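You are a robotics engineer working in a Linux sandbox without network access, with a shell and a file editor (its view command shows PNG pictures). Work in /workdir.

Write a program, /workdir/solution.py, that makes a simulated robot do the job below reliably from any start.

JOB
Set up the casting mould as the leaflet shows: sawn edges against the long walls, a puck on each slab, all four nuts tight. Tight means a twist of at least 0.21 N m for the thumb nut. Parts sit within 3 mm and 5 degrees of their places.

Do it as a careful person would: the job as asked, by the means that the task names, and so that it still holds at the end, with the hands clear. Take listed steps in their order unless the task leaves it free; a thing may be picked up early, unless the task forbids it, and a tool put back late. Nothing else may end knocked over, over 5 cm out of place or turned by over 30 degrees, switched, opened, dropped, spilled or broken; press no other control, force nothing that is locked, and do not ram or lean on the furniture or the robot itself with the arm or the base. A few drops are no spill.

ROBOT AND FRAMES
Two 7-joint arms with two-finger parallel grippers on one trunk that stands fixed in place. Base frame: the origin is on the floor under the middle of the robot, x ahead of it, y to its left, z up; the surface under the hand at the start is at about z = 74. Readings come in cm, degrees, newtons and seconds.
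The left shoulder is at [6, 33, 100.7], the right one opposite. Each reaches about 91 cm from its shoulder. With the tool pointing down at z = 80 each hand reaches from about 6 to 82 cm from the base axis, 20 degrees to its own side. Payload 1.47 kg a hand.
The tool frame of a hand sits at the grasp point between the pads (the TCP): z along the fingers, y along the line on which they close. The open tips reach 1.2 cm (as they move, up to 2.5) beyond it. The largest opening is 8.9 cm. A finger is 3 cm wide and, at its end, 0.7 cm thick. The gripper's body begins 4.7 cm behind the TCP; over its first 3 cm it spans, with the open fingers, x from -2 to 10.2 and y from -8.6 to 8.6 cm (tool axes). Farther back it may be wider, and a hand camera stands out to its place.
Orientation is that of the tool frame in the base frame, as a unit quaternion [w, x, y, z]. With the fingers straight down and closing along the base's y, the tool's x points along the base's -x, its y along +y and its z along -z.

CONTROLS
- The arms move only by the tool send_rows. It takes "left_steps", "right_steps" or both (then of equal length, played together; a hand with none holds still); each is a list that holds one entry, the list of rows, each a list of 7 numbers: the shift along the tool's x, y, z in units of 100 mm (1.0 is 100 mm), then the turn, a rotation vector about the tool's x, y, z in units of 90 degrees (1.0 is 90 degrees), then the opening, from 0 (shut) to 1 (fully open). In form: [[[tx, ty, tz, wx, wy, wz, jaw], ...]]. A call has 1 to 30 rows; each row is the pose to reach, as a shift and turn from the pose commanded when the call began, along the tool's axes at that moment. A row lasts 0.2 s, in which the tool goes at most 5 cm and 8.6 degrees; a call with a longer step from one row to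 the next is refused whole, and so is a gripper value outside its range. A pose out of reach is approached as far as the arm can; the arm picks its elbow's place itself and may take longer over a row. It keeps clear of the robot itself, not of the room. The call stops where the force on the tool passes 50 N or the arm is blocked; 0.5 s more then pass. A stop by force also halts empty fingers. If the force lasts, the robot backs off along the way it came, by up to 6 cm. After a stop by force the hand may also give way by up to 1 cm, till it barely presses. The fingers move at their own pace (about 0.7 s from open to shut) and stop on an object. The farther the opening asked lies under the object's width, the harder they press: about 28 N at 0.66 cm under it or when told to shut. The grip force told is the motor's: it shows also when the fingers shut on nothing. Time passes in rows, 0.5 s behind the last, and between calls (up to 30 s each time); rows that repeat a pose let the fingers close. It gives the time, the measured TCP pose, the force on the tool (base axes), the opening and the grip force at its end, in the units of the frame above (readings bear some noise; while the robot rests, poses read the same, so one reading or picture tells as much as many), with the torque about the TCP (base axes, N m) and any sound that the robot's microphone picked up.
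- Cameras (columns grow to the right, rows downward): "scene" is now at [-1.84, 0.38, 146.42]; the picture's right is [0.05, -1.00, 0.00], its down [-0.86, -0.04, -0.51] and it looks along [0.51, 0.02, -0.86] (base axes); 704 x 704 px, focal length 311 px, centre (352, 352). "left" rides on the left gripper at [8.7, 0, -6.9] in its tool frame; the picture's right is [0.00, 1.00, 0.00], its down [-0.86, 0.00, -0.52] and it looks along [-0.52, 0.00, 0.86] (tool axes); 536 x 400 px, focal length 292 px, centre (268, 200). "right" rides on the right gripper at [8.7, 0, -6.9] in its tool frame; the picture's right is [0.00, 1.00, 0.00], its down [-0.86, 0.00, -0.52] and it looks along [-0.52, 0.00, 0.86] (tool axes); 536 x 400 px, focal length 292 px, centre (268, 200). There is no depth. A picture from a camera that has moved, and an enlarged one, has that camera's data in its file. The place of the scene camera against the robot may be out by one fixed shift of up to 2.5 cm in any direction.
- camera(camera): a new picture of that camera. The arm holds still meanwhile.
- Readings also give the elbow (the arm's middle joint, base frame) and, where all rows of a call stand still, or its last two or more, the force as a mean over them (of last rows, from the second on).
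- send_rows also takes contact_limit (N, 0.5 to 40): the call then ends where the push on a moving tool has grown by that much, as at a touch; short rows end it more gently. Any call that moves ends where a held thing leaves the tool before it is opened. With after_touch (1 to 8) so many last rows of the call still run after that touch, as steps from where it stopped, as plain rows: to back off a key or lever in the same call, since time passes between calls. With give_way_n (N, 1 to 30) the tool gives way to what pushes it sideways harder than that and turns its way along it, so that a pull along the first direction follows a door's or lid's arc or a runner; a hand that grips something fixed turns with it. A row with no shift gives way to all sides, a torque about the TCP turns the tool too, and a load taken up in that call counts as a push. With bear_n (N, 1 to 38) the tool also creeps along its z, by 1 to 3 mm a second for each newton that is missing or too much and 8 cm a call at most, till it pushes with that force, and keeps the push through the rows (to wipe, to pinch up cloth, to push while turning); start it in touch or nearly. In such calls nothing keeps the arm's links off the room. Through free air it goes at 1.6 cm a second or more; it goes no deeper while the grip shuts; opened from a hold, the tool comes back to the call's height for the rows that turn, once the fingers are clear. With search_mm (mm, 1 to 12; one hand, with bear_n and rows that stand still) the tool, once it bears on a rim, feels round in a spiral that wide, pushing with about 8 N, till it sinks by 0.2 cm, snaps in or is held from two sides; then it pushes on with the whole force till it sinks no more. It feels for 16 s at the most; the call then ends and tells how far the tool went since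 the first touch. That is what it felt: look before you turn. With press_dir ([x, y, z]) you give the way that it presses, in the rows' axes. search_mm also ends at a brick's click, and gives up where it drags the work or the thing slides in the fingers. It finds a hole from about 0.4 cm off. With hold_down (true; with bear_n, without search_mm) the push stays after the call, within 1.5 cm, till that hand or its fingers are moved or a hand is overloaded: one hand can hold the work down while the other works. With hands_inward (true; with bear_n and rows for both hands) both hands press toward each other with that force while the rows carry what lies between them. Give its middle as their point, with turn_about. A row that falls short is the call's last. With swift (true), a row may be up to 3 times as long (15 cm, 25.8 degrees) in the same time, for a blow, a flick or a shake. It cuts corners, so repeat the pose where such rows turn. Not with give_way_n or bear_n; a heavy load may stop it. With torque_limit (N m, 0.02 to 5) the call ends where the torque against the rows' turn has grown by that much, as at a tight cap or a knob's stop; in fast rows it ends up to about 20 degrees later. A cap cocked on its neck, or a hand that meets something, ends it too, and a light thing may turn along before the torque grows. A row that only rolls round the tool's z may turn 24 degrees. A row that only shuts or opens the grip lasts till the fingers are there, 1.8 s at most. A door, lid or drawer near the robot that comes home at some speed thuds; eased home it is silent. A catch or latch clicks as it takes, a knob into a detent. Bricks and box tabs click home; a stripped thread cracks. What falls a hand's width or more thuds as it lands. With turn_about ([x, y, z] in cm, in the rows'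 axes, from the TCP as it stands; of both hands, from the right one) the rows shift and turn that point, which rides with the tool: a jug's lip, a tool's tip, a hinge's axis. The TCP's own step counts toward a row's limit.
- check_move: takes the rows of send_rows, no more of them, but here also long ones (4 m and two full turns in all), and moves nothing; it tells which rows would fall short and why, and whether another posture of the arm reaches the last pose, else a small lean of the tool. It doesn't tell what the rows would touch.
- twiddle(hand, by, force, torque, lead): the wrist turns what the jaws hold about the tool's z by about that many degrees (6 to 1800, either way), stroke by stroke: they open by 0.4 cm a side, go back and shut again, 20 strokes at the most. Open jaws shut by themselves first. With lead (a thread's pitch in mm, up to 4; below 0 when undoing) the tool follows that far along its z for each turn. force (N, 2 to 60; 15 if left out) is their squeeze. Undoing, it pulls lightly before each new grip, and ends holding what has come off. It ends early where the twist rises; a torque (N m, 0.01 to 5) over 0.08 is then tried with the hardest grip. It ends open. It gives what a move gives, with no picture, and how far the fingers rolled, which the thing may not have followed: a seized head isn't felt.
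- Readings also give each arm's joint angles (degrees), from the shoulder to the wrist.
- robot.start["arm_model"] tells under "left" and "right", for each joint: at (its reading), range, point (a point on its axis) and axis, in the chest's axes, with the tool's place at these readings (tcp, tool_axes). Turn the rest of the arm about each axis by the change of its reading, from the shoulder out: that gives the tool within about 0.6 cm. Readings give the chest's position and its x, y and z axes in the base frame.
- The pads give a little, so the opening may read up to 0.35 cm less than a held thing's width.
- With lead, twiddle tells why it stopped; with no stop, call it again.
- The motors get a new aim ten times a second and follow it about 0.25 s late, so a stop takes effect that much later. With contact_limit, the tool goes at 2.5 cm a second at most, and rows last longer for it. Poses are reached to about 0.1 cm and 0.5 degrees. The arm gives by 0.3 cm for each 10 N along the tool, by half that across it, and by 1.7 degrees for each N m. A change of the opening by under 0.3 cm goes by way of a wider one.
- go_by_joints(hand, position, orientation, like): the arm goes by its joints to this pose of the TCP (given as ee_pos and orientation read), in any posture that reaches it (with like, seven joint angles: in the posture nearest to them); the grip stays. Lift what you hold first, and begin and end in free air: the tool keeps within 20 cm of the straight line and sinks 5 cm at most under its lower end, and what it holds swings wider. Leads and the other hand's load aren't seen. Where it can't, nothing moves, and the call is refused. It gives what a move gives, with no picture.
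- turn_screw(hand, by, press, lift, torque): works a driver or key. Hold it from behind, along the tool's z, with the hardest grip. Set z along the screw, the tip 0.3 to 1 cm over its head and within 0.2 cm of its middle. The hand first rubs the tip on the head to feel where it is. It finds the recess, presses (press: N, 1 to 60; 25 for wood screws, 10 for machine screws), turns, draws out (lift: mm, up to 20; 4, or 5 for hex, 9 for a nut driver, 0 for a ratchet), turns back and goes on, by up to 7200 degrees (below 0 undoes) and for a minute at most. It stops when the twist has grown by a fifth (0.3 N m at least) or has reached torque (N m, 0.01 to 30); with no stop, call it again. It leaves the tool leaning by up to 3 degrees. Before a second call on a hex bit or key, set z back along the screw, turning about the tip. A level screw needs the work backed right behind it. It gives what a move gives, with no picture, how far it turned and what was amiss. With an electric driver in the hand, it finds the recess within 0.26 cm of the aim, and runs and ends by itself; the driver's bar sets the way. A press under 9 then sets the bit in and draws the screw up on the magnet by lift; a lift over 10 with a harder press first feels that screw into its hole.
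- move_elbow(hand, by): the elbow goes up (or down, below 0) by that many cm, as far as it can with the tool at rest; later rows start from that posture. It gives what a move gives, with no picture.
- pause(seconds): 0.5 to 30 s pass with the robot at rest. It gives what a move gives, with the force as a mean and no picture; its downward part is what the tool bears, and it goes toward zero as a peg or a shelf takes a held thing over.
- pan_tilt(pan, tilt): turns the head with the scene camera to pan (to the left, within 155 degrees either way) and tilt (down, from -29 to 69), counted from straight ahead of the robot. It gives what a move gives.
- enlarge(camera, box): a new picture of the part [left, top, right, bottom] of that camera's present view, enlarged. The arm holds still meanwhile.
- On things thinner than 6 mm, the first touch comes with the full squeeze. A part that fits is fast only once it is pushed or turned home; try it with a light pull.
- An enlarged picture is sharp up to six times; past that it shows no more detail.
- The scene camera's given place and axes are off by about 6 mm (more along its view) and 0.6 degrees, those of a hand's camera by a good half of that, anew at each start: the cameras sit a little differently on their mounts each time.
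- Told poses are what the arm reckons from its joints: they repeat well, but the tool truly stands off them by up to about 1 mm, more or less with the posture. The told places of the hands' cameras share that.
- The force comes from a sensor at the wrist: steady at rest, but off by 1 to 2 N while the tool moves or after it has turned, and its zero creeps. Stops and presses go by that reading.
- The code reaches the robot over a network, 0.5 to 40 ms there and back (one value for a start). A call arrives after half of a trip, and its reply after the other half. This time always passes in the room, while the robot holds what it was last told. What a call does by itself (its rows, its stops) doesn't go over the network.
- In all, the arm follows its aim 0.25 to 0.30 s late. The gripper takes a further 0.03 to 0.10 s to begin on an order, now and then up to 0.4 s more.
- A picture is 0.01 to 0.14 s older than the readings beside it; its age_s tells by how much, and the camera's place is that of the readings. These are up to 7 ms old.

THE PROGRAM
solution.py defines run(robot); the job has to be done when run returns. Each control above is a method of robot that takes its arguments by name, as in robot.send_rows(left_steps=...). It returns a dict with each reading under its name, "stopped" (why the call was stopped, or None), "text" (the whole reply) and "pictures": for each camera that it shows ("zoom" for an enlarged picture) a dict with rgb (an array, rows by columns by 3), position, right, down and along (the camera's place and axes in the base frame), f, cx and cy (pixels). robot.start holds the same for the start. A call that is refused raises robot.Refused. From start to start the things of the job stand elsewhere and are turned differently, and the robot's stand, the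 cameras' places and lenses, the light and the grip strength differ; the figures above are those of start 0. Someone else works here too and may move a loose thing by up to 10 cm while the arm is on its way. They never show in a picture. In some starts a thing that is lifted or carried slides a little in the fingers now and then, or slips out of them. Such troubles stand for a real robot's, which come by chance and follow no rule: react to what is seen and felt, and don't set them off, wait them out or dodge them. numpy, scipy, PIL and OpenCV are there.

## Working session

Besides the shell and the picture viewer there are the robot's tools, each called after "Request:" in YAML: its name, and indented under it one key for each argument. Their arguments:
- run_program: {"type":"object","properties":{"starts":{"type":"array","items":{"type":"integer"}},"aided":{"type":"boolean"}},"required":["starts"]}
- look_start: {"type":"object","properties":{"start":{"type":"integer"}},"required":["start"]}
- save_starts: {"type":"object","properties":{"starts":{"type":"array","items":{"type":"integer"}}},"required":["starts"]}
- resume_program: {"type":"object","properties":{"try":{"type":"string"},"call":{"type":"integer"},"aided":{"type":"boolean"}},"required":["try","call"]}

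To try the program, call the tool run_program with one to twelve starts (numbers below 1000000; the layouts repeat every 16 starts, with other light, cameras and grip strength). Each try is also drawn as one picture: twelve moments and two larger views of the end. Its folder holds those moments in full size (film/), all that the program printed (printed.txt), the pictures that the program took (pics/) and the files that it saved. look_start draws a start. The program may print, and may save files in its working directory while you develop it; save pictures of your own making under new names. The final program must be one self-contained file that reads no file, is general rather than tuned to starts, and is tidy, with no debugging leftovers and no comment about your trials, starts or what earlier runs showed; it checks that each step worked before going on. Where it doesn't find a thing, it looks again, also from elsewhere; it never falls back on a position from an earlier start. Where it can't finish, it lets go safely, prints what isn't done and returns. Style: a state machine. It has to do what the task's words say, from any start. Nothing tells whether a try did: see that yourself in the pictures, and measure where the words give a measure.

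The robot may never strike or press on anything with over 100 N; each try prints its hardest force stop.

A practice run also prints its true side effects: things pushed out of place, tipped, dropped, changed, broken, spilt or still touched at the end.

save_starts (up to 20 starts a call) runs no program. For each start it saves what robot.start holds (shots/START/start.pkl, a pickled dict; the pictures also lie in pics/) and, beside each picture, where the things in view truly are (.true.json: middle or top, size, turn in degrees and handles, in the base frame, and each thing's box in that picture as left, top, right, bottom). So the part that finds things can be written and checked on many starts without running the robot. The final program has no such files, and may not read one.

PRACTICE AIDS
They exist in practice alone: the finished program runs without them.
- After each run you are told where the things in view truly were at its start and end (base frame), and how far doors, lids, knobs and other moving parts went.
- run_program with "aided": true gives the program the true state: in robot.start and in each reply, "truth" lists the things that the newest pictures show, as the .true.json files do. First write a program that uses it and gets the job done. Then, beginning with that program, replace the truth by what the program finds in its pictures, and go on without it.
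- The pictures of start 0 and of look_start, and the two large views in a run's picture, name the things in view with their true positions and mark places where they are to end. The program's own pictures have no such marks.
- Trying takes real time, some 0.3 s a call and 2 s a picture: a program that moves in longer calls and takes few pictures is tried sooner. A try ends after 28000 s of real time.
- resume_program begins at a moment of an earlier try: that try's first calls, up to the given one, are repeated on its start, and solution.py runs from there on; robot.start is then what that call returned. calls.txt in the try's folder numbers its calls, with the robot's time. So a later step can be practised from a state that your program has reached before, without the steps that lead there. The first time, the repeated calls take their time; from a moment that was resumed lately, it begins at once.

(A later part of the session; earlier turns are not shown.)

```bash
cd /workdir; ls -la . src dev runs; wc -l src/* dev/*.py; cat src/10_math.py src/20_kin.py
```

```text
.:
total 8424
drwxr-xr-x  8 agent agent    4096 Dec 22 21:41 .
drwxr-xr-x 22 root  root     4096 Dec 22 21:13 ..
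-rw-r--r--  1 agent agent 3729029 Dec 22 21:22 all.png
drwxr-xr-x  2 agent agent    4096 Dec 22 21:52 dev
-rw-r--r--  1 agent agent 2965126 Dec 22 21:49 m.png
-rw-r--r--  1 agent agent 1880981 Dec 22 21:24 m2.png
drwxr-xr-x  2 agent agent    4096 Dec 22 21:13 pics
drwxr-xr-x 11 agent agent    4096 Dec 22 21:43 runs
drwxr-xr-x 18 agent agent    4096 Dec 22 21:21 shots
-rw-r--r--  1 agent agent   10350 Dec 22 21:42 solution.py
drwxr-xr-x  2 agent agent    4096 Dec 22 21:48 src
drwxr-xr-x  3 agent agent    4096 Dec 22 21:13 start0

dev:
total 56
drwxr-xr-x 2 agent agent 4096 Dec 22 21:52 .
drwxr-xr-x 8 agent agent 4096 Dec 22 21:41 ..
-rw-r--r-- 1 agent agent  608 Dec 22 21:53 b.txt
-rw-r--r-- 1 agent agent  541 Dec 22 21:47 col.py
-rw-r--r-- 1 agent agent 1973 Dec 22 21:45 common.py
-rw-r--r-- 1 agent agent  663 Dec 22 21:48 env.py
-rw-r--r-- 1 agent agent  425 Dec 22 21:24 mont.py
-rw-r--r-- 1 agent agent 2121 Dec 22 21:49 shapefit.py
-rw-r--r-- 1 agent agent  795 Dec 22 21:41 t1.py
-rw-r--r-- 1 agent agent 1323 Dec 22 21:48 t2.py
-rw-r--r-- 1 agent agent 1154 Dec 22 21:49 t3.py
-rw-r--r-- 1 agent agent  886 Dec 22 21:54 t4.py
-rw-r--r-- 1 agent agent 2058 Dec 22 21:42 xarm.py
-rw-r--r-- 1 agent agent 2085 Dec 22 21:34 xlib.py

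runs:
total 44
drwxr-xr-x 11 agent agent 4096 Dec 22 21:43 .
drwxr-xr-x  8 agent agent 4096 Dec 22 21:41 ..
drwxr-xr-x  4 agent agent 4096 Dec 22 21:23 002_start0
drwxr-xr-x  4 agent agent 4096 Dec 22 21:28 003_start1
drwxr-xr-x  4 agent agent 4096 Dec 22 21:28 003_start2
drwxr-xr-x  4 agent agent 4096 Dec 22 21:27 003_start3
drwxr-xr-x  4 agent agent 4096 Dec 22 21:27 003_start4
drwxr-xr-x  4 agent agent 4096 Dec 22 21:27 003_start5
drwxr-xr-x  4 agent agent 4096 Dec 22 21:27 003_start6
drwxr-xr-x  4 agent agent 4096 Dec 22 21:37 004_start0
drwxr-xr-x  4 agent agent 4096 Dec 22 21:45 005_start0

src:
total 52
drwxr-xr-x 2 agent agent  4096 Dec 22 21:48 .
drwxr-xr-x 8 agent agent  4096 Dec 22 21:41 ..
-rw-r--r-- 1 agent agent  2097 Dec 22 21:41 10_math.py
-rw-r--r-- 1 agent agent  4640 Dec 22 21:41 20_kin.py
-rw-r--r-- 1 agent agent 13237 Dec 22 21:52 30_shapes.py
-rw-r--r-- 1 agent agent   509 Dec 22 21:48 35_colour.py
-rw-r--r-- 1 agent agent 11536 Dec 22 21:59 40_vision.py
   87 src/10_math.py
   93 src/20_kin.py
  289 src/30_shapes.py
   14 src/35_colour.py
  223 src/40_vision.py
    9 dev/col.py
   39 dev/common.py
   13 dev/env.py
    9 dev/mont.py
   34 dev/shapefit.py
   14 dev/t1.py
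   23 dev/t2.py
   15 dev/t3.py
   13 dev/t4.py
   30 dev/xarm.py
   34 dev/xlib.py
  939 total
import itertools

import cv2
import numpy as np
from scipy import ndimage
from scipy.spatial.transform import Rotation

cv2.setNumThreads(1)

# ---------------------------------------------------------------------------
# Poses: 4 x 4 matrices, lengths in cm, angles in degrees
# ---------------------------------------------------------------------------

X, Y, Z = np.eye(3)


def unit(v):
    return v / (np.linalg.norm(v, axis=-1, keepdims=True) + 1e-12)


def pose(R=None, p=(0, 0, 0)):
    T = np.eye(4)
    T[:3, 3] = p
    if R is not None:
        T[:3, :3] = R
    return T


def shift(*p):
    return pose(p=p[0] if len(p) == 1 else p)


def turn(axis, degrees):
    return pose(cv2.Rodrigues(np.radians(degrees) * np.asarray(axis, float))[0])


def inv(T):
    return pose(T[:3, :3].T, -T[:3, :3].T @ T[:3, 3])


def apply(T, points):
    return np.asarray(points, float) @ T[:3, :3].T + T[:3, 3]


def rotvec(T):
    return np.degrees(Rotation.from_matrix(T[:3, :3]).as_rotvec())


def to_vector(T):
    """Shift and rotation vector of a pose, as six numbers."""
    return np.r_[T[:3, 3], rotvec(T)]


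def from_vector(v):
    return pose(cv2.Rodrigues(np.radians(np.asarray(v[3:], float)))[0], v[:3])


def apart(A, B):
    """Distance and angle between two poses."""
    cosine = (np.sum(A[:3, :3] * B[:3, :3]) - 1) / 2
    return np.linalg.norm(A[:3, 3] - B[:3, 3]), np.degrees(np.arccos(np.clip(cosine, -1, 1)))


def between(A, B, share):
    return A @ from_vector(share * to_vector(inv(A) @ B))


def angle(a, b):
    return np.degrees(np.arccos(np.clip(np.sum(unit(a) * unit(b), axis=-1), -1, 1)))


def turned_about(T, point, axis, degrees):
    return shift(point) @ turn(axis, degrees) @ shift(-np.asarray(point)) @ T


def raised(T, height):
    return shift(0, 0, height) @ T


def heading(v):
    return np.degrees(np.arctan2(v[1], v[0]))


def tool_pose(p, facing, lean=0.0):
    """Fingers down, camera on the side `facing`; a lean raises the camera and draws the wrist back."""
    return shift(np.asarray(p, float)) @ turn(Z, facing) @ turn(X, 180) @ turn(Y, lean)


# ---------------------------------------------------------------------------
# Arm kinematics
# ---------------------------------------------------------------------------

UPPER_ARM = np.array([5.25, 0.0, 29.3])
FOREARM = np.array([-7.75, 0.0, 34.25])
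WRIST_TO_TCP = np.array([-7.6, 0.0, 24.68])
HALF_TURN = np.diag([-1.0, -1.0, 1.0])


def about(axis, radians):
    """Stack of rotation matrices about the coordinate axis with that index."""
    i, j = (axis + 1) % 3, (axis + 2) % 3
    R = np.zeros(np.shape(radians) + (3, 3))
    R[..., axis, axis] = 1
    R[..., i, i] = R[..., j, j] = np.cos(radians)
    R[..., j, i] = np.sin(radians)
    R[..., i, j] = -R[..., j, i]
    return R


class Kinematics:
    SWIVELS = np.radians([-25, -10, 5, 20, 35, 50, 65, 80])

    def __init__(self, model, chest):
        self.shoulder = np.array(chest) + model["point"][0]
        self.side = np.sign(self.shoulder[1])
        self.sense = np.sign(model["axis"][0][2])
        self.low, self.high = np.array(model["range"]).T

    def forward(self, joints):
        """Elbow, wrist and tool pose at these joint angles."""
        q, s = np.radians(joints), self.sense
        R = about(2, s * q[0]) @ about(1, q[1]) @ about(2, s * q[2])
        elbow = self.shoulder + R @ UPPER_ARM
        R = R @ about(1, q[3])
        wrist = elbow + R @ FOREARM
        R = R @ about(2, s * q[4]) @ about(1, q[5])
        return elbow, wrist, pose(R @ about(2, s * q[6]) @ HALF_TURN, wrist + R @ WRIST_TO_TCP)

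    def spheres(self, joints):
        """Middles and radii of balls that cover the arm down to the gripper."""
        elbow, wrist, T = self.forward(joints)
        top, flange = apply(T, [[0, 0, -25], [0, 0, -13]])
        chain = [(self.shoulder, elbow, 6, 7.5), (elbow, wrist, 8, 7.5), (wrist, top, 2, 6.0), (top, flange, 4, 5.0)]
        return (np.vstack([np.linspace(a, b, n) for a, b, n, _ in chain]),
                np.concatenate([np.full(n, r) for _, _, n, r in chain]))

    def postures(self, tools):
        """Joint angles (poses x swivels x 7) that reach the poses, and their strain (inf: no way)."""
        tools = np.asarray(tools).reshape(-1, 1, 4, 4)
        z = tools[..., :3, 2]
        top = tools[..., :3, 3] - WRIST_TO_TCP[2] * z - self.shoulder
        a, b = np.linalg.norm(UPPER_ARM), np.linalg.norm(FOREARM)
        bend_a, bend_b = np.arcsin(UPPER_ARM[0] / a), -np.arcsin(FOREARM[0] / b)
        swivel = self.SWIVELS[None, :, None]
        fore = unit(top) + 0 * swivel
        for _ in range(9):
            offset = unit(fore - z * np.sum(fore * z, -1, keepdims=True))
            wrist = top + WRIST_TO_TCP[0] * offset
            span = np.linalg.norm(wrist, axis=-1, keepdims=True)
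            line = wrist / span
            left = unit(np.cross(Z, line))
            out = np.cos(swivel) * np.cross(line, left) + np.sin(swivel) * self.side * left
            at_wrist = np.arccos(np.clip((b * b + span ** 2 - a * a) / (2 * b * span), -1, 1)) + bend_b
            fore = np.cos(at_wrist) * line - np.sin(at_wrist) * out
        settled = np.sum(offset * unit(fore - z * np.sum(fore * z, -1, keepdims=True)), -1) > 0.9995
        at_shoulder = np.arccos(np.clip((a * a + span ** 2 - b * b) / (2 * a * span), -1, 1)) + bend_a
        upper = np.cos(at_shoulder) * line + np.sin(at_shoulder) * out
        hinge = np.cross(out, line)
        R3 = np.stack([np.cross(hinge, upper), hinge, upper], -1)
        R4 = np.stack([np.cross(hinge, fore), hinge, fore], -1)
        q1, q2, q3 = self.euler(R3)
        q5, q6, q7 = self.euler(np.swapaxes(R4, -1, -2) @ tools[..., :3, :3] @ HALF_TURN)
        behind = np.abs(q1) + np.abs(q3) > 200
        q1, q3 = (np.where(behind, q - 180 * np.sign(q), q) for q in (q1, q3))
        q = np.stack([q1, np.where(behind, -q2, q2), q3, np.degrees(at_shoulder + at_wrist)[..., 0], q5, q6, q7], -1)
        room = np.minimum(q - self.low, self.high - q).min(-1)
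        slack = a + b - span[..., 0]
        strain = (0.6 * (self.SWIVELS - 0.4) ** 2 + np.clip(1 - room / 35, 0, 1) ** 2 * 3
                  + np.clip(1 - slack / 5, 0, 1) ** 2 * 4 + np.clip(1 - q6 / 40, 0, 1) ** 2 * 4
                  + (q5 / 120) ** 4)
        return q, np.where(settled & (room > 6) & (slack > 0.6) & (q6 > 12) & (span[..., 0] > 20), strain, np.inf)

    def euler(self, R):
        return (self.sense * np.degrees(np.arctan2(R[..., 1, 2], R[..., 0, 2])),
                np.degrees(np.arccos(np.clip(R[..., 2, 2], -1, 1))),
                self.sense * np.degrees(np.arctan2(R[..., 2, 1], -R[..., 2, 0])))

    def strain(self, tools):
        return self.postures(tools)[1].min(-1)
```

```bash
cd /workdir; cat src/30_shapes.py src/35_colour.py
```

```text
# ---------------------------------------------------------------------------
# Shapes of the kit and of the gripper
# ---------------------------------------------------------------------------

PLATE = (19.0, 30.0, 1.5)
STUD_X, STUD_Y, STUD_HEIGHT, STUD_RADIUS = 7.4, 6.25, 5.5, 0.39
HOLE_RADIUS = 0.475
GROOVE_STEP, GROOVE_WIDTH, GROOVE_DEPTH = 12.5, 1.15, 0.7
LIVE_EDGE = [1.78, 2.07, 2.16, 1.86, 1.46, 1.36, 1.66, 1.96, 2.06, 1.86, 1.47, 1.08, 0.78, 0.86, 1.19]
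KNOB_RADIUS, KNOB_FOOT, COLLAR_RADIUS, BORE_RADIUS = 1.58, -0.3, 0.7, 0.46
BOARD = (-22.0, 11.0, -44.0, 44.0)
BOARD_BELOW_PLATE, BOARD_THICKNESS = 1.7, 1.4
PAD_HALF_WIDTH, PAD_THICKNESS, PAD_LENGTH, FULL_GAP = 1.55, 0.65, 3.8, 8.88


class Solids:
    """Boxes and cylinders, each as a pose, half sizes and a flag that tells a cylinder."""

    def __init__(self, items=(), arrays=None):
        self.T, self.half, self.round = arrays or (np.array([i[0] for i in items]).reshape(-1, 4, 4),
                                                   np.array([i[1] for i in items], float).reshape(-1, 3),
                                                   np.array([i[2] for i in items], bool))

    def moved(self, T):
        return Solids(arrays=(T @ self.T, self.half, self.round))

    def grown(self, margin):
        return Solids(arrays=(self.T, self.half + margin, self.round))

    def subset(self, keep):
        return Solids(arrays=(self.T[keep], self.half[keep], self.round[keep]))

    def near(self, point, reach):
        return self.subset(self.distances(np.reshape(point, (1, 3)))[:, 0] < reach)

    @staticmethod
    def joined(groups):
        groups = [Solids(), *groups]
        return Solids(arrays=tuple(np.concatenate([getattr(g, k) for g in groups]) for k in ("T", "half", "round")))

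    def local(self, points):
        return (points[None] - self.T[:, None, :3, 3]) @ self.T[:, :3, :3]

    def distances(self, points):
        """Signed distance of every point from every solid."""
        q = np.abs(self.local(points))
        q[self.round, :, 0] = np.hypot(q[self.round, :, 0], q[self.round, :, 1])
        q[self.round, :, 1] = -99
        q -= self.half[:, None]
        outside = np.maximum(q, 0)
        deepest = np.maximum(np.maximum(q[..., 0], q[..., 1]), q[..., 2])
        return np.sqrt(np.einsum("spk,spk->sp", outside, outside)) + np.minimum(deepest, 0)

    def distance(self, points):
        return self.distances(points).min(0, initial=99.0)

    def first_hit(self, starts, ends):
        """For each segment, the share of its way at which it meets a solid (inf: never)."""
        a = self.local(starts)
        d = self.local(np.broadcast_to(ends, starts.shape)) - a
        d[np.abs(d) < 1e-9] = 1e-9
        middle, half = -a / d, self.half[:, None] / np.abs(d)
        ar, dr = a[self.round, :, :2], d[self.round, :, :2]
        square = np.sum(dr * dr, -1)
        nearest = -np.sum(ar * dr, -1) / square
        chord = (self.half[self.round, :1] ** 2 - np.sum((ar + nearest[..., None] * dr) ** 2, -1)) / square
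        middle[self.round, :, :2] = nearest[..., None]
        half[self.round, :, :2] = (np.sign(chord) * np.sqrt(np.abs(chord)))[..., None]
        low, high = middle - half, middle + half
        enter = np.maximum(np.maximum(low[..., 0], low[..., 1]), np.maximum(low[..., 2], 0))
        leave = np.minimum(np.minimum(high[..., 0], high[..., 1]), np.minimum(high[..., 2], 1))
        return np.where(enter < leave, enter, np.inf).min(0, initial=np.inf)

    def corners(self):
        signs = np.array(list(itertools.product((-1, 1), repeat=3)), float)
        ring = np.array([[np.cos(a), np.sin(a), z] for a in np.radians(range(0, 360, 30)) for z in (-1, 1)])
        return np.vstack([apply(T, (ring if r else signs) * h) for T, h, r in zip(self.T, self.half, self.round)])


def block(x0, x1, y0, y1, z0, z1):
    low, high = np.array([x0, y0, z0]), np.array([x1, y1, z1])
    return shift((low + high) / 2), np.abs(high - low) / 2, False


def cylinder(x, y, radius, z0, z1):
    return shift(x, y, (z0 + z1) / 2), (radius, radius, (z1 - z0) / 2), True


def beam(a, b, across, half_width, half_thickness):
    a, b = np.array(a, float), np.array(b, float)
    along = unit(b - a)
    R = np.column_stack([across, np.cross(along, across), along])
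    return pose(R, (a + b) / 2), (half_width, half_thickness, np.linalg.norm(b - a) / 2), False


class Shape:
    """What a thing is made of (solids) and what can be seen of it (points along its edges).

    Each edge point has its tangent and, for both faces that meet there, the normal, the extent and
    whether the face has the thing's colour. Points with a radius lie on the axis of a round edge.
    """

    def __init__(self, name, colour, solids, spacing=0.3):
        self.name, self.colour, self.spacing = name, colour, spacing
        self.solids = Solids(solids)
        self.corners = self.solids.corners()
        self.half = np.abs(self.corners).max(0)
        self.round = bool(self.solids.round.all())
        self.flips = [np.eye(4)]
        self.rows = np.zeros((0, 18))

    point = property(lambda self: self.rows[:, 0:3])
    tangent = property(lambda self: self.rows[:, 3:6])
    normals = property(lambda self: self.rows[:, 6:12].reshape(-1, 2, 3))
    extents = property(lambda self: self.rows[:, 12:14])
    tinted = property(lambda self: self.rows[:, 14:16] > 0)
    radius = property(lambda self: self.rows[:, 16])
    length = property(lambda self: self.rows[:, 17])

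    def edge(self, a, b, normals=np.zeros((2, 3)), extents=(9, 9), tinted=(0, 0), radius=0.0):
        a, b = np.array(a, float), np.array(b, float)
        size = np.linalg.norm(b - a)
        n = max(1, round(size / self.spacing))
        rest = np.r_[unit(b - a), np.ravel(normals), extents, tinted, radius, size / n]
        self.rows = np.vstack([self.rows] + [np.r_[a + (b - a) * (k + 0.5) / n, rest] for k in range(n)])

    def prism(self, outline, low, high, breadth, face=1, sides=1, levels=(1, -1)):
        """Edges of an outline (material to its left) that is drawn up from low to high."""
        corners = np.c_[outline, np.zeros(len(outline))]
        steps = np.roll(corners, -1, 0) - corners
        normals, sizes = np.cross(unit(steps), Z), np.linalg.norm(steps, axis=1)
        sides = np.broadcast_to(sides, len(corners))
        for i, a in enumerate(corners):
            for up in levels:
                lift = Z * (high if up > 0 else low)
                self.edge(a + lift, a + steps[i] + lift, (up * Z, normals[i]), (breadth, high - low),
                          (face, sides[i]) if sides[i] >= 0 else (0, 0))
            if np.cross(normals[i - 1], normals[i])[2] > 0.7:
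                self.edge(a + low * Z, a + high * Z, normals[[i - 1, i]], sizes[[i - 1, i]],
                          sides[[i - 1, i]] if min(sides[[i - 1, i]]) >= 0 else (0, 0))
        return self

    def hole(self, x, radius, low, high):
        return self.prism(circle(radius, 16)[::-1] + [x, 0], low, high, 0.8, sides=-1)

    def same_when_flipped(self, *axes):
        self.flips += [turn(axis, 180) for axis in axes]
        return self


def circle(radius, n):
    a = np.arange(n) * 2 * np.pi / n
    return np.c_[np.cos(a), np.sin(a)] * radius / np.cos(np.pi / n)


def rectangle(x0, x1, y0, y1):
    return [(x0, y0), (x1, y0), (x1, y1), (x0, y1)]


def plain_bar(name, colour, x, y, z, sides=1):
    shape = Shape(name, colour, [block(-x, x, -y, y, -z, z)]).same_when_flipped(X, Y, Z)
    return shape.prism(rectangle(-x, x, -y, y), -z, z, 2 * y, sides=sides)


def long_wall():
    x, y, z = 14.5, 1.2, 1.7
    floor = y - GROOVE_DEPTH
    outline, sides, cuts = [(-x, y), (-x, -y), (x, -y), (x, y)], [1, 1, 1, 1], [x]
    for middle in (GROOVE_STEP, 0, -GROOVE_STEP):
        a, b = middle + GROOVE_WIDTH / 2, middle - GROOVE_WIDTH / 2
        outline += [(a, y), (a, floor), (b, floor), (b, y)]
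        sides += [-1, -1, -1, 1]
        cuts += [a, b]
    ribs = [block(a, b, -y, y, -z, z) for a, b in np.reshape(cuts + [-x], (-1, 2))]
    shape = Shape("long wall", "blue", [block(-x, x, -y, floor, -z, z)] + ribs).same_when_flipped(Y)
    shape.prism(outline, -z, z, 2 * y, sides=sides)
    return shape.hole(STUD_Y, HOLE_RADIUS, -z, z).hole(-STUD_Y, HOLE_RADIUS, -z, z)


def clamp_bar():
    shape = plain_bar("clamp bar", "pale", 9.0, 1.3, 0.6, sides=0)
    return shape.hole(STUD_X, HOLE_RADIUS, -0.6, 0.6).hole(-STUD_X, HOLE_RADIUS, -0.6, 0.6)


def slab(colour):
    x, y, z = 5.6, 2.19, 0.9
    xs = np.linspace(-x, x, len(LIVE_EDGE))
    strips = [block(xs[i], xs[i + 2], -y, min(LIVE_EDGE[i:i + 3]), -z, z) for i in range(0, len(xs) - 1, 2)]
    outline = [(-x, -y), (x, -y), *zip(xs[::-1], LIVE_EDGE[::-1])]
    sides = [1, 1] + [0] * (len(xs) - 1) + [1]
    return Shape(colour + " slab", colour, strips).prism(outline, -z, z, 3.5, sides=sides)


def puck():
    shape = Shape("puck", "dark", [cylinder(0, 0, 1.2, -0.8, 0.8)]).same_when_flipped(X)
    for side in (1, -1):
        shape.edge(-0.8 * Z, 0.8 * Z, tinted=(1, 1), radius=side * 1.2)
    return shape.prism(circle(1.2, 32), -0.8, 0.8, 2.0)


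def thumb_nut():
    solids = [cylinder(0, 0, KNOB_RADIUS, KNOB_FOOT, 1.1), cylinder(0, 0, COLLAR_RADIUS, -1.1, KNOB_FOOT)]
    shape = Shape("thumb nut", "red", solids)
    for side in (1, -1):
        shape.edge(KNOB_FOOT * Z, 1.1 * Z, tinted=(1, 1), radius=side * (KNOB_RADIUS + 0.04))
        shape.edge(-1.1 * Z, KNOB_FOOT * Z, radius=side * COLLAR_RADIUS)
    shape.prism(circle(KNOB_RADIUS, 41), KNOB_FOOT, 1.1, 2.0)
    shape.prism(circle(COLLAR_RADIUS, 16), -1.1, KNOB_FOOT, 1.0, sides=-1, levels=(-1,))
    return shape.hole(0, BORE_RADIUS, -1.1, 1.1)


def stud_places():
    return [(a * STUD_X, b * STUD_Y) for a in (1, -1) for b in (1, -1)]


def base_plate(bevel=0.18):
    x, y, z = PLATE[0] / 2, PLATE[1] / 2, PLATE[2]
    studs = [cylinder(a, b, STUD_RADIUS, 0, STUD_HEIGHT) for a, b in stud_places()]
    shape = Shape("base plate", "pale", [block(-x, x, -y, y, -z, 0)] + studs, 0.5)
    corners = np.c_[rectangle(bevel - x, x - bevel, bevel - y, y - bevel), np.zeros(4)]
    for a, b in zip(corners, np.roll(corners, -1, 0)):
        for up, level in ((1, -bevel), (-1, bevel - z)):
            shape.edge(a + level * Z, b + level * Z, (up * Z, np.cross(unit(b - a), Z)), (9, z), (1, 1), bevel)
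    shape.spacing = 0.25
    for a, b in stud_places():
        for side in (1, -1):
            shape.edge((a, b, 0.4), (a, b, STUD_HEIGHT - 0.2), radius=side * STUD_RADIUS)
    return shape


def kit_board():
    """The board that the kit comes on, with its rails and racks, from the middle of the mat."""
    rails = [block(x - 0.4, x + 0.4, 20.5, 31.5, 0, 1.0) for x in (-5, 5)]
    racks = [block(x - 3, x + 3, y + side * 0.6, y + side * 1.1, 0, 0.8)
             for x, y in ((2.5, -35.8), (2.5, -40.3), (-13.5, -38.0)) for side in (1, -1)]
    shape = Shape("board", None, [block(*BOARD, -BOARD_THICKNESS, 0)] + rails + racks, 0.6)
    for T, (x, y, z) in zip(shape.solids.T, shape.solids.half):
        shape.prism(np.array(rectangle(-x, x, -y, y)) + T[:2, 3], T[2, 3] - z, T[2, 3] + z, 2 * min(x, y), levels=(1,))
    return shape


def tip_reach(gap):
    """How far the finger tips stand out beyond the TCP at this opening."""
    return np.sqrt(5.5 ** 2 - (gap / 2 - 0.894) ** 2) - 3.0


def fingers(gap):
    tip, inner, items = tip_reach(gap), gap / 2, []
    knee = [np.interp(gap, (0, 2.68, 4.88, 8.88), v) for v in ((4.7, 5.9, 6.8, 8.0), (-4.3, -4.8, -5.4, -6.8))]
    for s in (1, -1):
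        items += [block(-PAD_HALF_WIDTH, PAD_HALF_WIDTH, s * inner, s * (inner + PAD_THICKNESS), tip - PAD_LENGTH, tip),
                  block(-0.8, 0.8, s * (inner + 0.3), s * (inner + 1.3), tip - 4.5, tip - 0.95),
                  block(-1.4, 1.4, s * (inner + 0.3), s * (inner + 1.7), tip - 5.5, tip - 3.8),
                  beam((0, s * (inner + 1.1), tip - 4.5), (0, s * knee[0], knee[1]), X, 0.9, 0.7),
                  beam((0, s * (inner + 1.0), tip - 4.5), (0, s * 2.0, -7.5), X, 1.4, 0.65),
                  beam((0, s * knee[0], knee[1] + 0.3), (0, s * 3.5, -9.0), X, 0.8, 0.7)]
    return Solids(items)


HAND_BODY = Solids([block(-2.0, 2.9, -5.1, 5.1, -8, -4.7), block(-2.6, 3.2, -5.1, 5.1, -11, -7),
                    block(-3.5, 3.7, -5.0, 5.0, -15, -10), block(-5.5, -2.5, -1.7, 1.7, -12, -8),
                    beam((3.5, 0, -12), (9, 0, -8.5), Y, 0.7, 0.6), beam((8.95, 0, -7.3), (10.0, 0, -9.1), Y, 1.3, 1.3),
                    cylinder(0, 0, 4.2, -22, -15), block(-1, 1, -5.4, 5.4, -17.5, -15)])


def gripper(gap):
    return Solids.joined([fingers(gap), HAND_BODY])


LONG_WALL, SHORT_WALL = long_wall(), plain_bar("short wall", "blue", 6.8, 0.5, 1.7)
RED_SLAB, YELLOW_SLAB = slab("red"), slab("yellow")
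PUCK, BAR, NUT = puck(), clamp_bar(), thumb_nut()
BASE_PLATE, KIT_BOARD = base_plate(), kit_board()
SLABS = (RED_SLAB, YELLOW_SLAB)
KIT = {LONG_WALL: 2, SHORT_WALL: 3, RED_SLAB: 2, YELLOW_SLAB: 2, BAR: 2, NUT: 4, PUCK: 4}


class Body:
    """A thing at a pose."""

    def __init__(self, shape, T):
        self.shape, self.T = shape, T

    p = property(lambda self: self.T[:3, 3])

    def solids(self):
        return self.shape.solids.moved(self.T)


def colour_mask(rgb, colour):
    r, g, b = np.moveaxis(np.log(rgb + 6), -1, 0)
    warm, ruddy = g - b, r - g
    if colour == "blue":
        return ramp(b - r, 0.1, 0.5)
    if colour == "red":
        return ramp(ruddy, 0.35, 0.6)
    if colour == "yellow":
        return ramp(warm, 0.55, 0.8) * ramp(ruddy, 0.6, 0.45)
    level = g - np.percentile(g[::4, ::4], 60)
    grey = ramp(np.abs(r - b), 0.35, 0.15)
    return grey * (ramp(level, -0.6, -0.3) if colour == "pale" else ramp(level, -0.1, -0.4))
```

```bash
cd /workdir; cat src/40_vision.py; cat dev/env.py dev/common.py dev/xarm.py
```

```text
# ---------------------------------------------------------------------------
# Pictures, and fitting shapes to their edges
# ---------------------------------------------------------------------------

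def ramp(value, low, high):
    return np.clip((value - low) / (high - low), 0, 1)


class Camera:
    """What has been learnt about a camera: how it sits on its mount, and its colour cast."""

    def __init__(self, name):
        self.name, self.mount, self.balance = name, np.zeros(6), np.ones(3, np.float32)
        self.mount_spread = np.array([2.0] * 3 + [0.8] * 3 if name == "scene" else [0.4] * 3 + [0.5] * 3)
        self.jitter = np.array([0.03] * 3 + [0.02] * 3 if name == "scene" else [0.06] * 3 + [0.08] * 3)


class View:
    """One picture, with the robot's parts that may hide things in it."""

    def __init__(self, picture, camera, blockers):
        axes = np.column_stack([picture[k] for k in ("right", "down", "along")])
        self.told = pose(Rotation.from_matrix(axes).as_matrix(), picture["position"])
        self.f, self.centre = picture["f"], np.array([picture["cx"], picture["cy"]]) - 0.5
        self.raw = np.asarray(picture["rgb"])
        self.rgb = cv2.GaussianBlur(self.raw.astype(np.float32), (0, 0), 0.6)
        self.size = np.array(self.rgb.shape[1::-1])
        self.camera, self.blockers, self.own, self.masks = camera, blockers, np.zeros(6), {}

    @property
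    def T(self):
        return self.told @ from_vector(self.camera.mount) @ from_vector(self.own)

    def project(self, points):
        q = apply(inv(self.T), points)
        return self.centre + self.f * q[..., :2] / np.maximum(q[..., 2:], 1e-3)

    def inside(self, pixels, margin=0):
        return np.all((pixels >= margin) & (pixels <= self.size - 1 - margin), -1)

    def shows(self, points, solids=None):
        """Which points lie in the picture with nothing in front of them."""
        eye = self.T[:3, 3]
        seen = self.inside(self.project(points), 2)
        if seen.any():
            solids = Solids.joined([self.blockers] + ([solids] if solids else []))
            spots = points[seen]
            middle = spots.mean(0)
            towards = solids.T[:, :3, 3] - middle
            way = eye - middle
            off = np.linalg.norm(towards - np.clip(towards @ way / (way @ way), 0, 1)[:, None] * way, axis=1)
            spread = np.linalg.norm(spots - middle, axis=1).max()
            solids = solids.subset(off < spread + np.linalg.norm(solids.half, axis=1))
            rays = unit(eye - spots)
            seen[seen] = np.isinf(solids.first_hit(spots + 0.12 * rays, eye - 0.5 * rays))
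        return seen

    @staticmethod
    def sample(image, pixels):
        grid = pixels.astype(np.float32)
        return cv2.remap(image, grid[..., 0], grid[..., 1], cv2.INTER_LINEAR, borderMode=cv2.BORDER_REPLICATE)

    def mask(self, colour):
        """How well each pixel fits a colour of the kit, from 0 to 1."""
        if colour not in self.masks:
            self.masks[colour] = colour_mask(self.rgb * self.camera.balance, colour).astype(np.float32)
        return self.masks[colour]


class Outline:
    """The edge points of a body that a view shows."""

    def __init__(self, view, body, scenery, by_colour=False):
        shape, R = body.shape, body.T[:3, :3]
        sight = apply(inv(body.T), view.T[:3, 3]) - shape.point
        scale = view.f / np.linalg.norm(sight, axis=1)
        sight = unit(sight)
        facing = np.einsum("nfk,nk->nf", shape.normals, sight)
        front = facing > 0
        barrel, rounded = ~shape.normals.any((1, 2)), shape.radius != 0
        flank = unit(np.cross(shape.tangent, sight))
        outward = np.where(barrel[:, None], flank * np.sign(shape.radius)[:, None], shape.normals.sum(1))
        flank *= np.sign(np.sum(flank * outward, 1, keepdims=True) + 1e-9)
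        points = shape.point + flank * np.abs(shape.radius)[:, None]
        rim = barrel | (front[:, 0] != front[:, 1])
        breadth = np.where(front, facing * shape.extents * scale[:, None], 99).min(1)
        if by_colour:
            shown = front & shape.tinted
            keep = (shown[:, 0] != shown[:, 1]) | (barrel & shape.tinted[:, 0])
            beyond = np.where(shown[:, :1], shape.normals[:, 1], shape.normals[:, 0])
            outward = np.where(barrel[:, None], outward, beyond)
        else:
            keep = (rim | (front.all(1) & ~rounded)) & ((breadth > 3) | (rim & (breadth < 0.5)))
        keep &= np.abs(np.sum(shape.tangent * sight, 1)) < 0.97
        self.whole = np.sum(shape.length[keep])
        keep[keep] = view.shows(apply(body.T, points[keep]), Solids.joined([scenery, body.solids().grown(-0.06)]))
        self.view, self.body, self.points, self.scale = view, body, points[keep], scale[keep]
        self.index, self.length = np.flatnonzero(keep), shape.length[keep]
        world = apply(body.T, self.points)
        self.pixels = view.project(world)
        along = (view.project(world + 0.01 * shape.tangent[keep] @ R.T) - self.pixels) / 0.01
        self.along = unit(along)
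        self.normal = self.along[:, ::-1] * [1, -1]
        away = view.project(world + 0.01 * outward[keep] @ R.T) - self.pixels
        self.normal *= np.sign(np.sum(away * self.normal, 1, keepdims=True) + 1e-12)
        self.share = np.minimum(np.linalg.norm(along, axis=1) * self.length / 10, np.minimum(1, self.length / 0.6))
        self.by_colour = by_colour
        self.offset, self.found = np.zeros(len(world)), np.zeros(len(world), bool)

    def profiles(self, image, steps):
        line = self.pixels[:, None] + steps[None, :, None] * self.normal[:, None]
        return sum(View.sample(image, line + k * self.along[:, None]) for k in (-1, 0, 1)) / 3

    def search(self, reach):
        """Looks across each edge point, as far as `reach` cm, for the edge in the picture."""
        if not len(self.points):
            return self
        limit = np.maximum(reach * self.scale, 2.0)[:, None]
        steps = np.arange(-np.ceil(limit.max()) - 4, np.ceil(limit.max()) + 4.1, 0.5)
        if self.by_colour:
            line = self.profiles(self.view.mask(self.body.shape.colour), steps)
            slope, least = -ndimage.gaussian_filter1d(line, 2.0, axis=1, order=1), 0.06
        else:
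            line = self.profiles(self.view.rgb, steps)
            change = ndimage.gaussian_filter1d(line, 1.0, axis=1, order=1)
            slope, least = np.sqrt(np.square(change) @ np.float32([0.3, 0.5, 0.2])), 1.5
        before, here, after = slope[:, :-2], slope[:, 1:-1], slope[:, 2:]
        steps = steps[1:-1]
        peak = (here >= before) & (here > after) & (here > least) & (np.abs(steps) <= limit)
        peak &= here > 0.5 * ndimage.maximum_filter1d(here, 13, axis=1)
        merit = peak * np.sqrt(np.clip(here, 0, 10 * least)) * np.exp(-(steps / limit) ** 2)
        rows, best = np.arange(len(merit)), merit.argmax(1)
        a, b, c = before[rows, best], here[rows, best], after[rows, best]
        self.found = merit[rows, best] > 0
        self.offset = steps[best] + 0.5 * np.clip(0.5 * (c - a) / np.maximum(2 * b - a - c, 1e-6), -1, 1)
        return self

    def misfit(self):
        """Pixel distances from the found edges, the points, and how the distances grow as they move."""
        camera = self.view.T
        world = apply(self.body.T, self.points)
        q = apply(inv(camera), world)
        slant = q[:, :2] / q[:, 2:]
        miss = np.sum((self.view.centre + self.view.f * slant - self.pixels) * self.normal, 1) - self.offset
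        gradient = np.c_[self.normal, -np.sum(self.normal * slant, 1)] * self.view.f / q[:, 2:]
        return miss, world, gradient @ camera[:3, :3].T

    def matched(self, tolerance):
        """Length of the outline that lies within `tolerance` cm (or a pixel) of an edge in the picture."""
        return np.sum(self.length[self.found & (np.abs(self.offset) < np.maximum(1.0, tolerance * self.scale))])


class Freedom:
    """How far some bodies may be off together: three shifts and three turns in the axes of a frame."""

    def __init__(self, bodies, spread, frame=None):
        self.bodies = bodies if isinstance(bodies, list) else [bodies]
        self.frame = shift(self.bodies[0].p) if frame is None else frame
        self.spread, self.value = np.array(spread, float), np.zeros(6)
        self.doubt = self.spread

    def motion(self):
        return self.frame @ from_vector(self.value) @ inv(self.frame)


def lever(gradient, points, origin, axes):
    return np.c_[gradient @ axes, np.radians(np.cross(points - origin, gradient) @ axes)]


ROUGH = ((1.2, True), (0.7, True), (0.35, True))
FINE = ((0.2, False), (0.1, False), (0.06, False))


def fit(views, freedoms, scenery, stages, fixed=(), jitter=True, mounts=()):
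    """Moves bodies and cameras, within their freedom, till the edges lie on those in the pictures.

    `scenery` lists the bodies that may hide edges; `fixed` bodies are matched but stay.
    """
    bodies = list(dict.fromkeys([b for f in freedoms for b in f.bodies] + list(fixed)))
    origin = {b: b.T for b in bodies}
    shaky = list(views) if jitter else []
    blocks = ([(f, f.value, f.spread) for f in freedoms] + [(v, v.own, v.camera.jitter) for v in shaky]
              + [(c, c.mount, c.mount_spread) for c in mounts])
    column = {owner: 6 * k for k, (owner, _, _) in enumerate(blocks)}
    prior = 1 / np.concatenate([spread for _, _, spread in blocks]) ** 2
    outlines, system = [], np.diag(prior)
    for reach, by_colour in stages:
        outlines = []
        for body in bodies:
            others = Solids.joined([b.solids() for b in scenery if b is not body])
            outlines += [Outline(v, body, others, by_colour and bool(body.shape.colour)).search(reach) for v in views]
        outlines = [o for o in outlines if o.found.any()]
        for tightness in (1.0, 0.6, 0.35, 0.25):
            system = np.diag(prior)
            pull = -prior * np.concatenate([value for _, value, _ in blocks])
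            for o in outlines:
                miss, points, gradient = o.misfit()
                noise = np.hypot(0.6, 0.04 * o.scale) if by_colour else np.hypot(0.25, 0.01 * o.scale)
                tolerance = np.maximum(tightness * reach * o.scale, 1.5 * noise)
                weight = o.found * o.share / noise ** 2 / (1 + (miss / tolerance) ** 2) ** 2
                owners = [f for f in freedoms if o.body in f.bodies]
                levers = [lever(gradient, points, apply(f.frame, f.value[:3]), f.frame[:3, :3]) for f in owners]
                eye = o.view.T
                for owner in (o.view, o.view.camera):
                    if owner in column:
                        owners.append(owner)
                        levers.append(-lever(gradient, points, eye[:3, 3], eye[:3, :3]))
                if owners:
                    J, at = np.hstack(levers), np.concatenate([column[w] + np.arange(6) for w in owners])
                    system[np.ix_(at, at)] += J.T @ (J * weight[:, None])
                    pull[at] -= J.T @ (weight * miss)
            for (_, value, _), step in zip(blocks, np.linalg.solve(system, pull).reshape(-1, 6)):
                value += step
            for body in bodies:
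                body.T = origin[body]
                for f in freedoms:
                    if body in f.bodies:
                        body.T = f.motion() @ body.T
    for f, doubt in zip(freedoms, np.sqrt(np.diag(np.linalg.inv(system))).reshape(-1, 6)):
        f.doubt = doubt
    return outlines

from common import *
import sys,time
for _f in sorted(glob.glob('/workdir/src/[0-9]*.py')): exec(compile(open(_f).read(),_f,'exec'))
np.set_printoptions(precision=3,suppress=True,linewidth=170)
def draw(v,outs,sc=2,tol=.7):
    im=cv2.resize(v.raw,None,fx=sc,fy=sc,interpolation=cv2.INTER_CUBIC)
    for o in outs:
        if o.view is not v or not len(o.points): continue
        m,w,_=o.misfit()
        for p,f,e in zip(v.project(w),o.found,m):
            c=(0,255,0) if f and abs(e)<tol else ((255,0,0) if e>0 else (0,255,255)) if f else (255,0,255)
            cv2.circle(im,tuple(np.round(((p+.5)*sc-.5)*8).astype(int)),8,c,-1,cv2.LINE_AA,3)
    return im
import numpy as np, json, glob, os
from PIL import Image
def load(p):
    p=p.replace('.png','').replace('.json','')
    c=json.load(open(p+'.json'))
    for k in ('position','right','down','along'): c[k]=np.array(c[k],float)
    c['rgb']=np.array(Image.open(p+'.png').convert('RGB'))
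    return c
def ray(c,u,v):
    d=c['along']+c['right']*(u-c['cx'])/c['f']+c['down']*(v-c['cy'])/c['f']
    return d/np.linalg.norm(d)
def onz(c,u,v,z):
    d=ray(c,u,v); return c['position']+d*(z-c['position'][2])/d[2]
def tri(obs):
    A=np.zeros((3,3));b=np.zeros(3)
    for c,u,v in obs:
        d=ray(c,u,v);M=np.eye(3)-np.outer(d,d);A+=M;b+=M@c['position']
    return np.linalg.solve(A,b)
def proj(c,P):
    q=np.asarray(P,float)-c['position']
    z=q@c['along']
    return np.stack([c['cx']+c['f']*(q@c['right'])/z,c['cy']+c['f']*(q@c['down'])/z],-1)
import cv2,pickle
def ortho(c,T,ur,vr,s=40,gamma=1,grid=1):
    """picture on the plane z=0 of T; u to right, v down"""
    u,v=np.meshgrid(np.arange(ur[0],ur[1],1/s),np.arange(vr[0],vr[1],1/s))
    P=np.stack([u,v,0*u],-1)@T[:3,:3].T+T[:3,3]
    m=(proj(c,P)-.5).astype(np.float32)
    im=cv2.remap(c['rgb'],m[...,0],m[...,1],cv2.INTER_CUBIC)
    im=(255*(im/255.)**gamma).astype(np.uint8);o=im.copy()
    if grid:
        for a in np.arange(np.ceil(ur[0]),ur[1],grid): x=int((a-ur[0])*s);cv2.line(o,(x,0),(x,o.shape[0]),(0,255,0),1);cv2.putText(im,f'{a:g}',(x+1,10),0,.35,(255,255,0))
        for a in np.arange(np.ceil(vr[0]),vr[1],grid): y=int((a-vr[0])*s);cv2.line(o,(0,y),(o.shape[1],y),(0,255,0),1);cv2.putText(im,f'{a:g}',(1,y-1),0,.35,(255,255,0))
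    return cv2.addWeighted(im,.8,o,.2,0)
def sheet(ims,cols,out='/workdir/m.png'):
    h=max(i.shape[0] for i in ims);w=max(i.shape[1] for i in ims)
    W=np.zeros((h*((len(ims)+cols-1)//cols),w*cols,3),np.uint8)
    for k,i in enumerate(ims): W[k//cols*h:k//cols*h+i.shape[0],k%cols*w:k%cols*w+i.shape[1]]=i if i.ndim==3 else i[...,None]
    Image.fromarray(W).save(out)
import time,pickle
np.set_printoptions(precision=2,suppress=True,linewidth=170)
class Arm:
    def __init__(s,robot,name):
        s.robot=robot;s.name=name;s.read(robot.start);s.C=s.T.copy();s.jaw=min(1,s.gap/8.88);s.k=Kinematics(robot.start['arm_model'][name],robot.start['chest position'])
    def read(s,r):
        n=s.name;q=r[n+'_orientation']
        s.T=pose(Rotation.from_quat(list(q[1:])+[q[0]]).as_matrix(),r[n+'_ee_pos']);s.time=r['time_s']
        s.gap=r[n+'_finger_gap'];s.f=np.array(r[n+'_wrist_force']);s.t=np.array(r[n+'_torque']);s.q=np.array(r[n+'_joint angles']);s.gf=r[n+'_grip_force']
        s.extra=[l for l in r['text'].split('\n') if not l.startswith(('left','right','chest','head','time','stops so'))]
    def rows(s,T,step=4,ang=8,n=None):
        d,a=apart(s.C,T);n=n or int(max(1,np.ceil(d/step),np.ceil(a/ang)));v=to_vector(inv(s.C)@T)/[10,10,10,90,90,90]
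        return [[*map(float,v*k/n),float(s.jaw)] for k in range(1,n+1)]
    def move(s,T=None,jaw=None,step=4,hold=0,ang=8,**kw):
        T=s.C if T is None else T
        if jaw is not None: s.jaw=jaw
        rows=s.rows(T,step,ang);rows+=[rows[-1]]*hold
        r=s.robot.send_rows(**{s.name+'_steps':[rows]},**kw);s.read(r)
        s.C=s.T.copy() if r['stopped'] or 'bear_n' in kw or 'commanded' in r['text'] else T.copy()
        return r
    def go(s,T):
        q=Rotation.from_matrix(T[:3,:3]).as_quat();Q,st=s.k.postures(T);i=st[0].argmin()
        if not np.isfinite(st[0,i]): print('NO IK',T[:3,3]);return
        q0=s.q;t0=s.time
        try: r=s.robot.go_by_joints(hand=s.name,position=list(map(float,T[:3,3])),orientation=[float(q[3]),*map(float,q[:3])],like=list(map(float,Q[0,i])))
        except s.robot.Refused as e: print('REFUSED',e,s.q,Q[0,i]);return
        s.read(r);s.C=T.copy();s.info=f'dq {np.abs(s.q-q0).max():.0f} off {np.abs(s.q-Q[0,i]).max():.1f} t {s.time-t0:.1f}'
        return r
    def show(s,t=''):
        print(t,s.name[0],s.time,'p',s.T[:3,3],'d',s.T[:3,3]-s.C[:3,3],rotvec(s.T@inv(s.C)),'f',s.f,'t',s.t,'gap',s.gap,s.gf,*s.extra)
```

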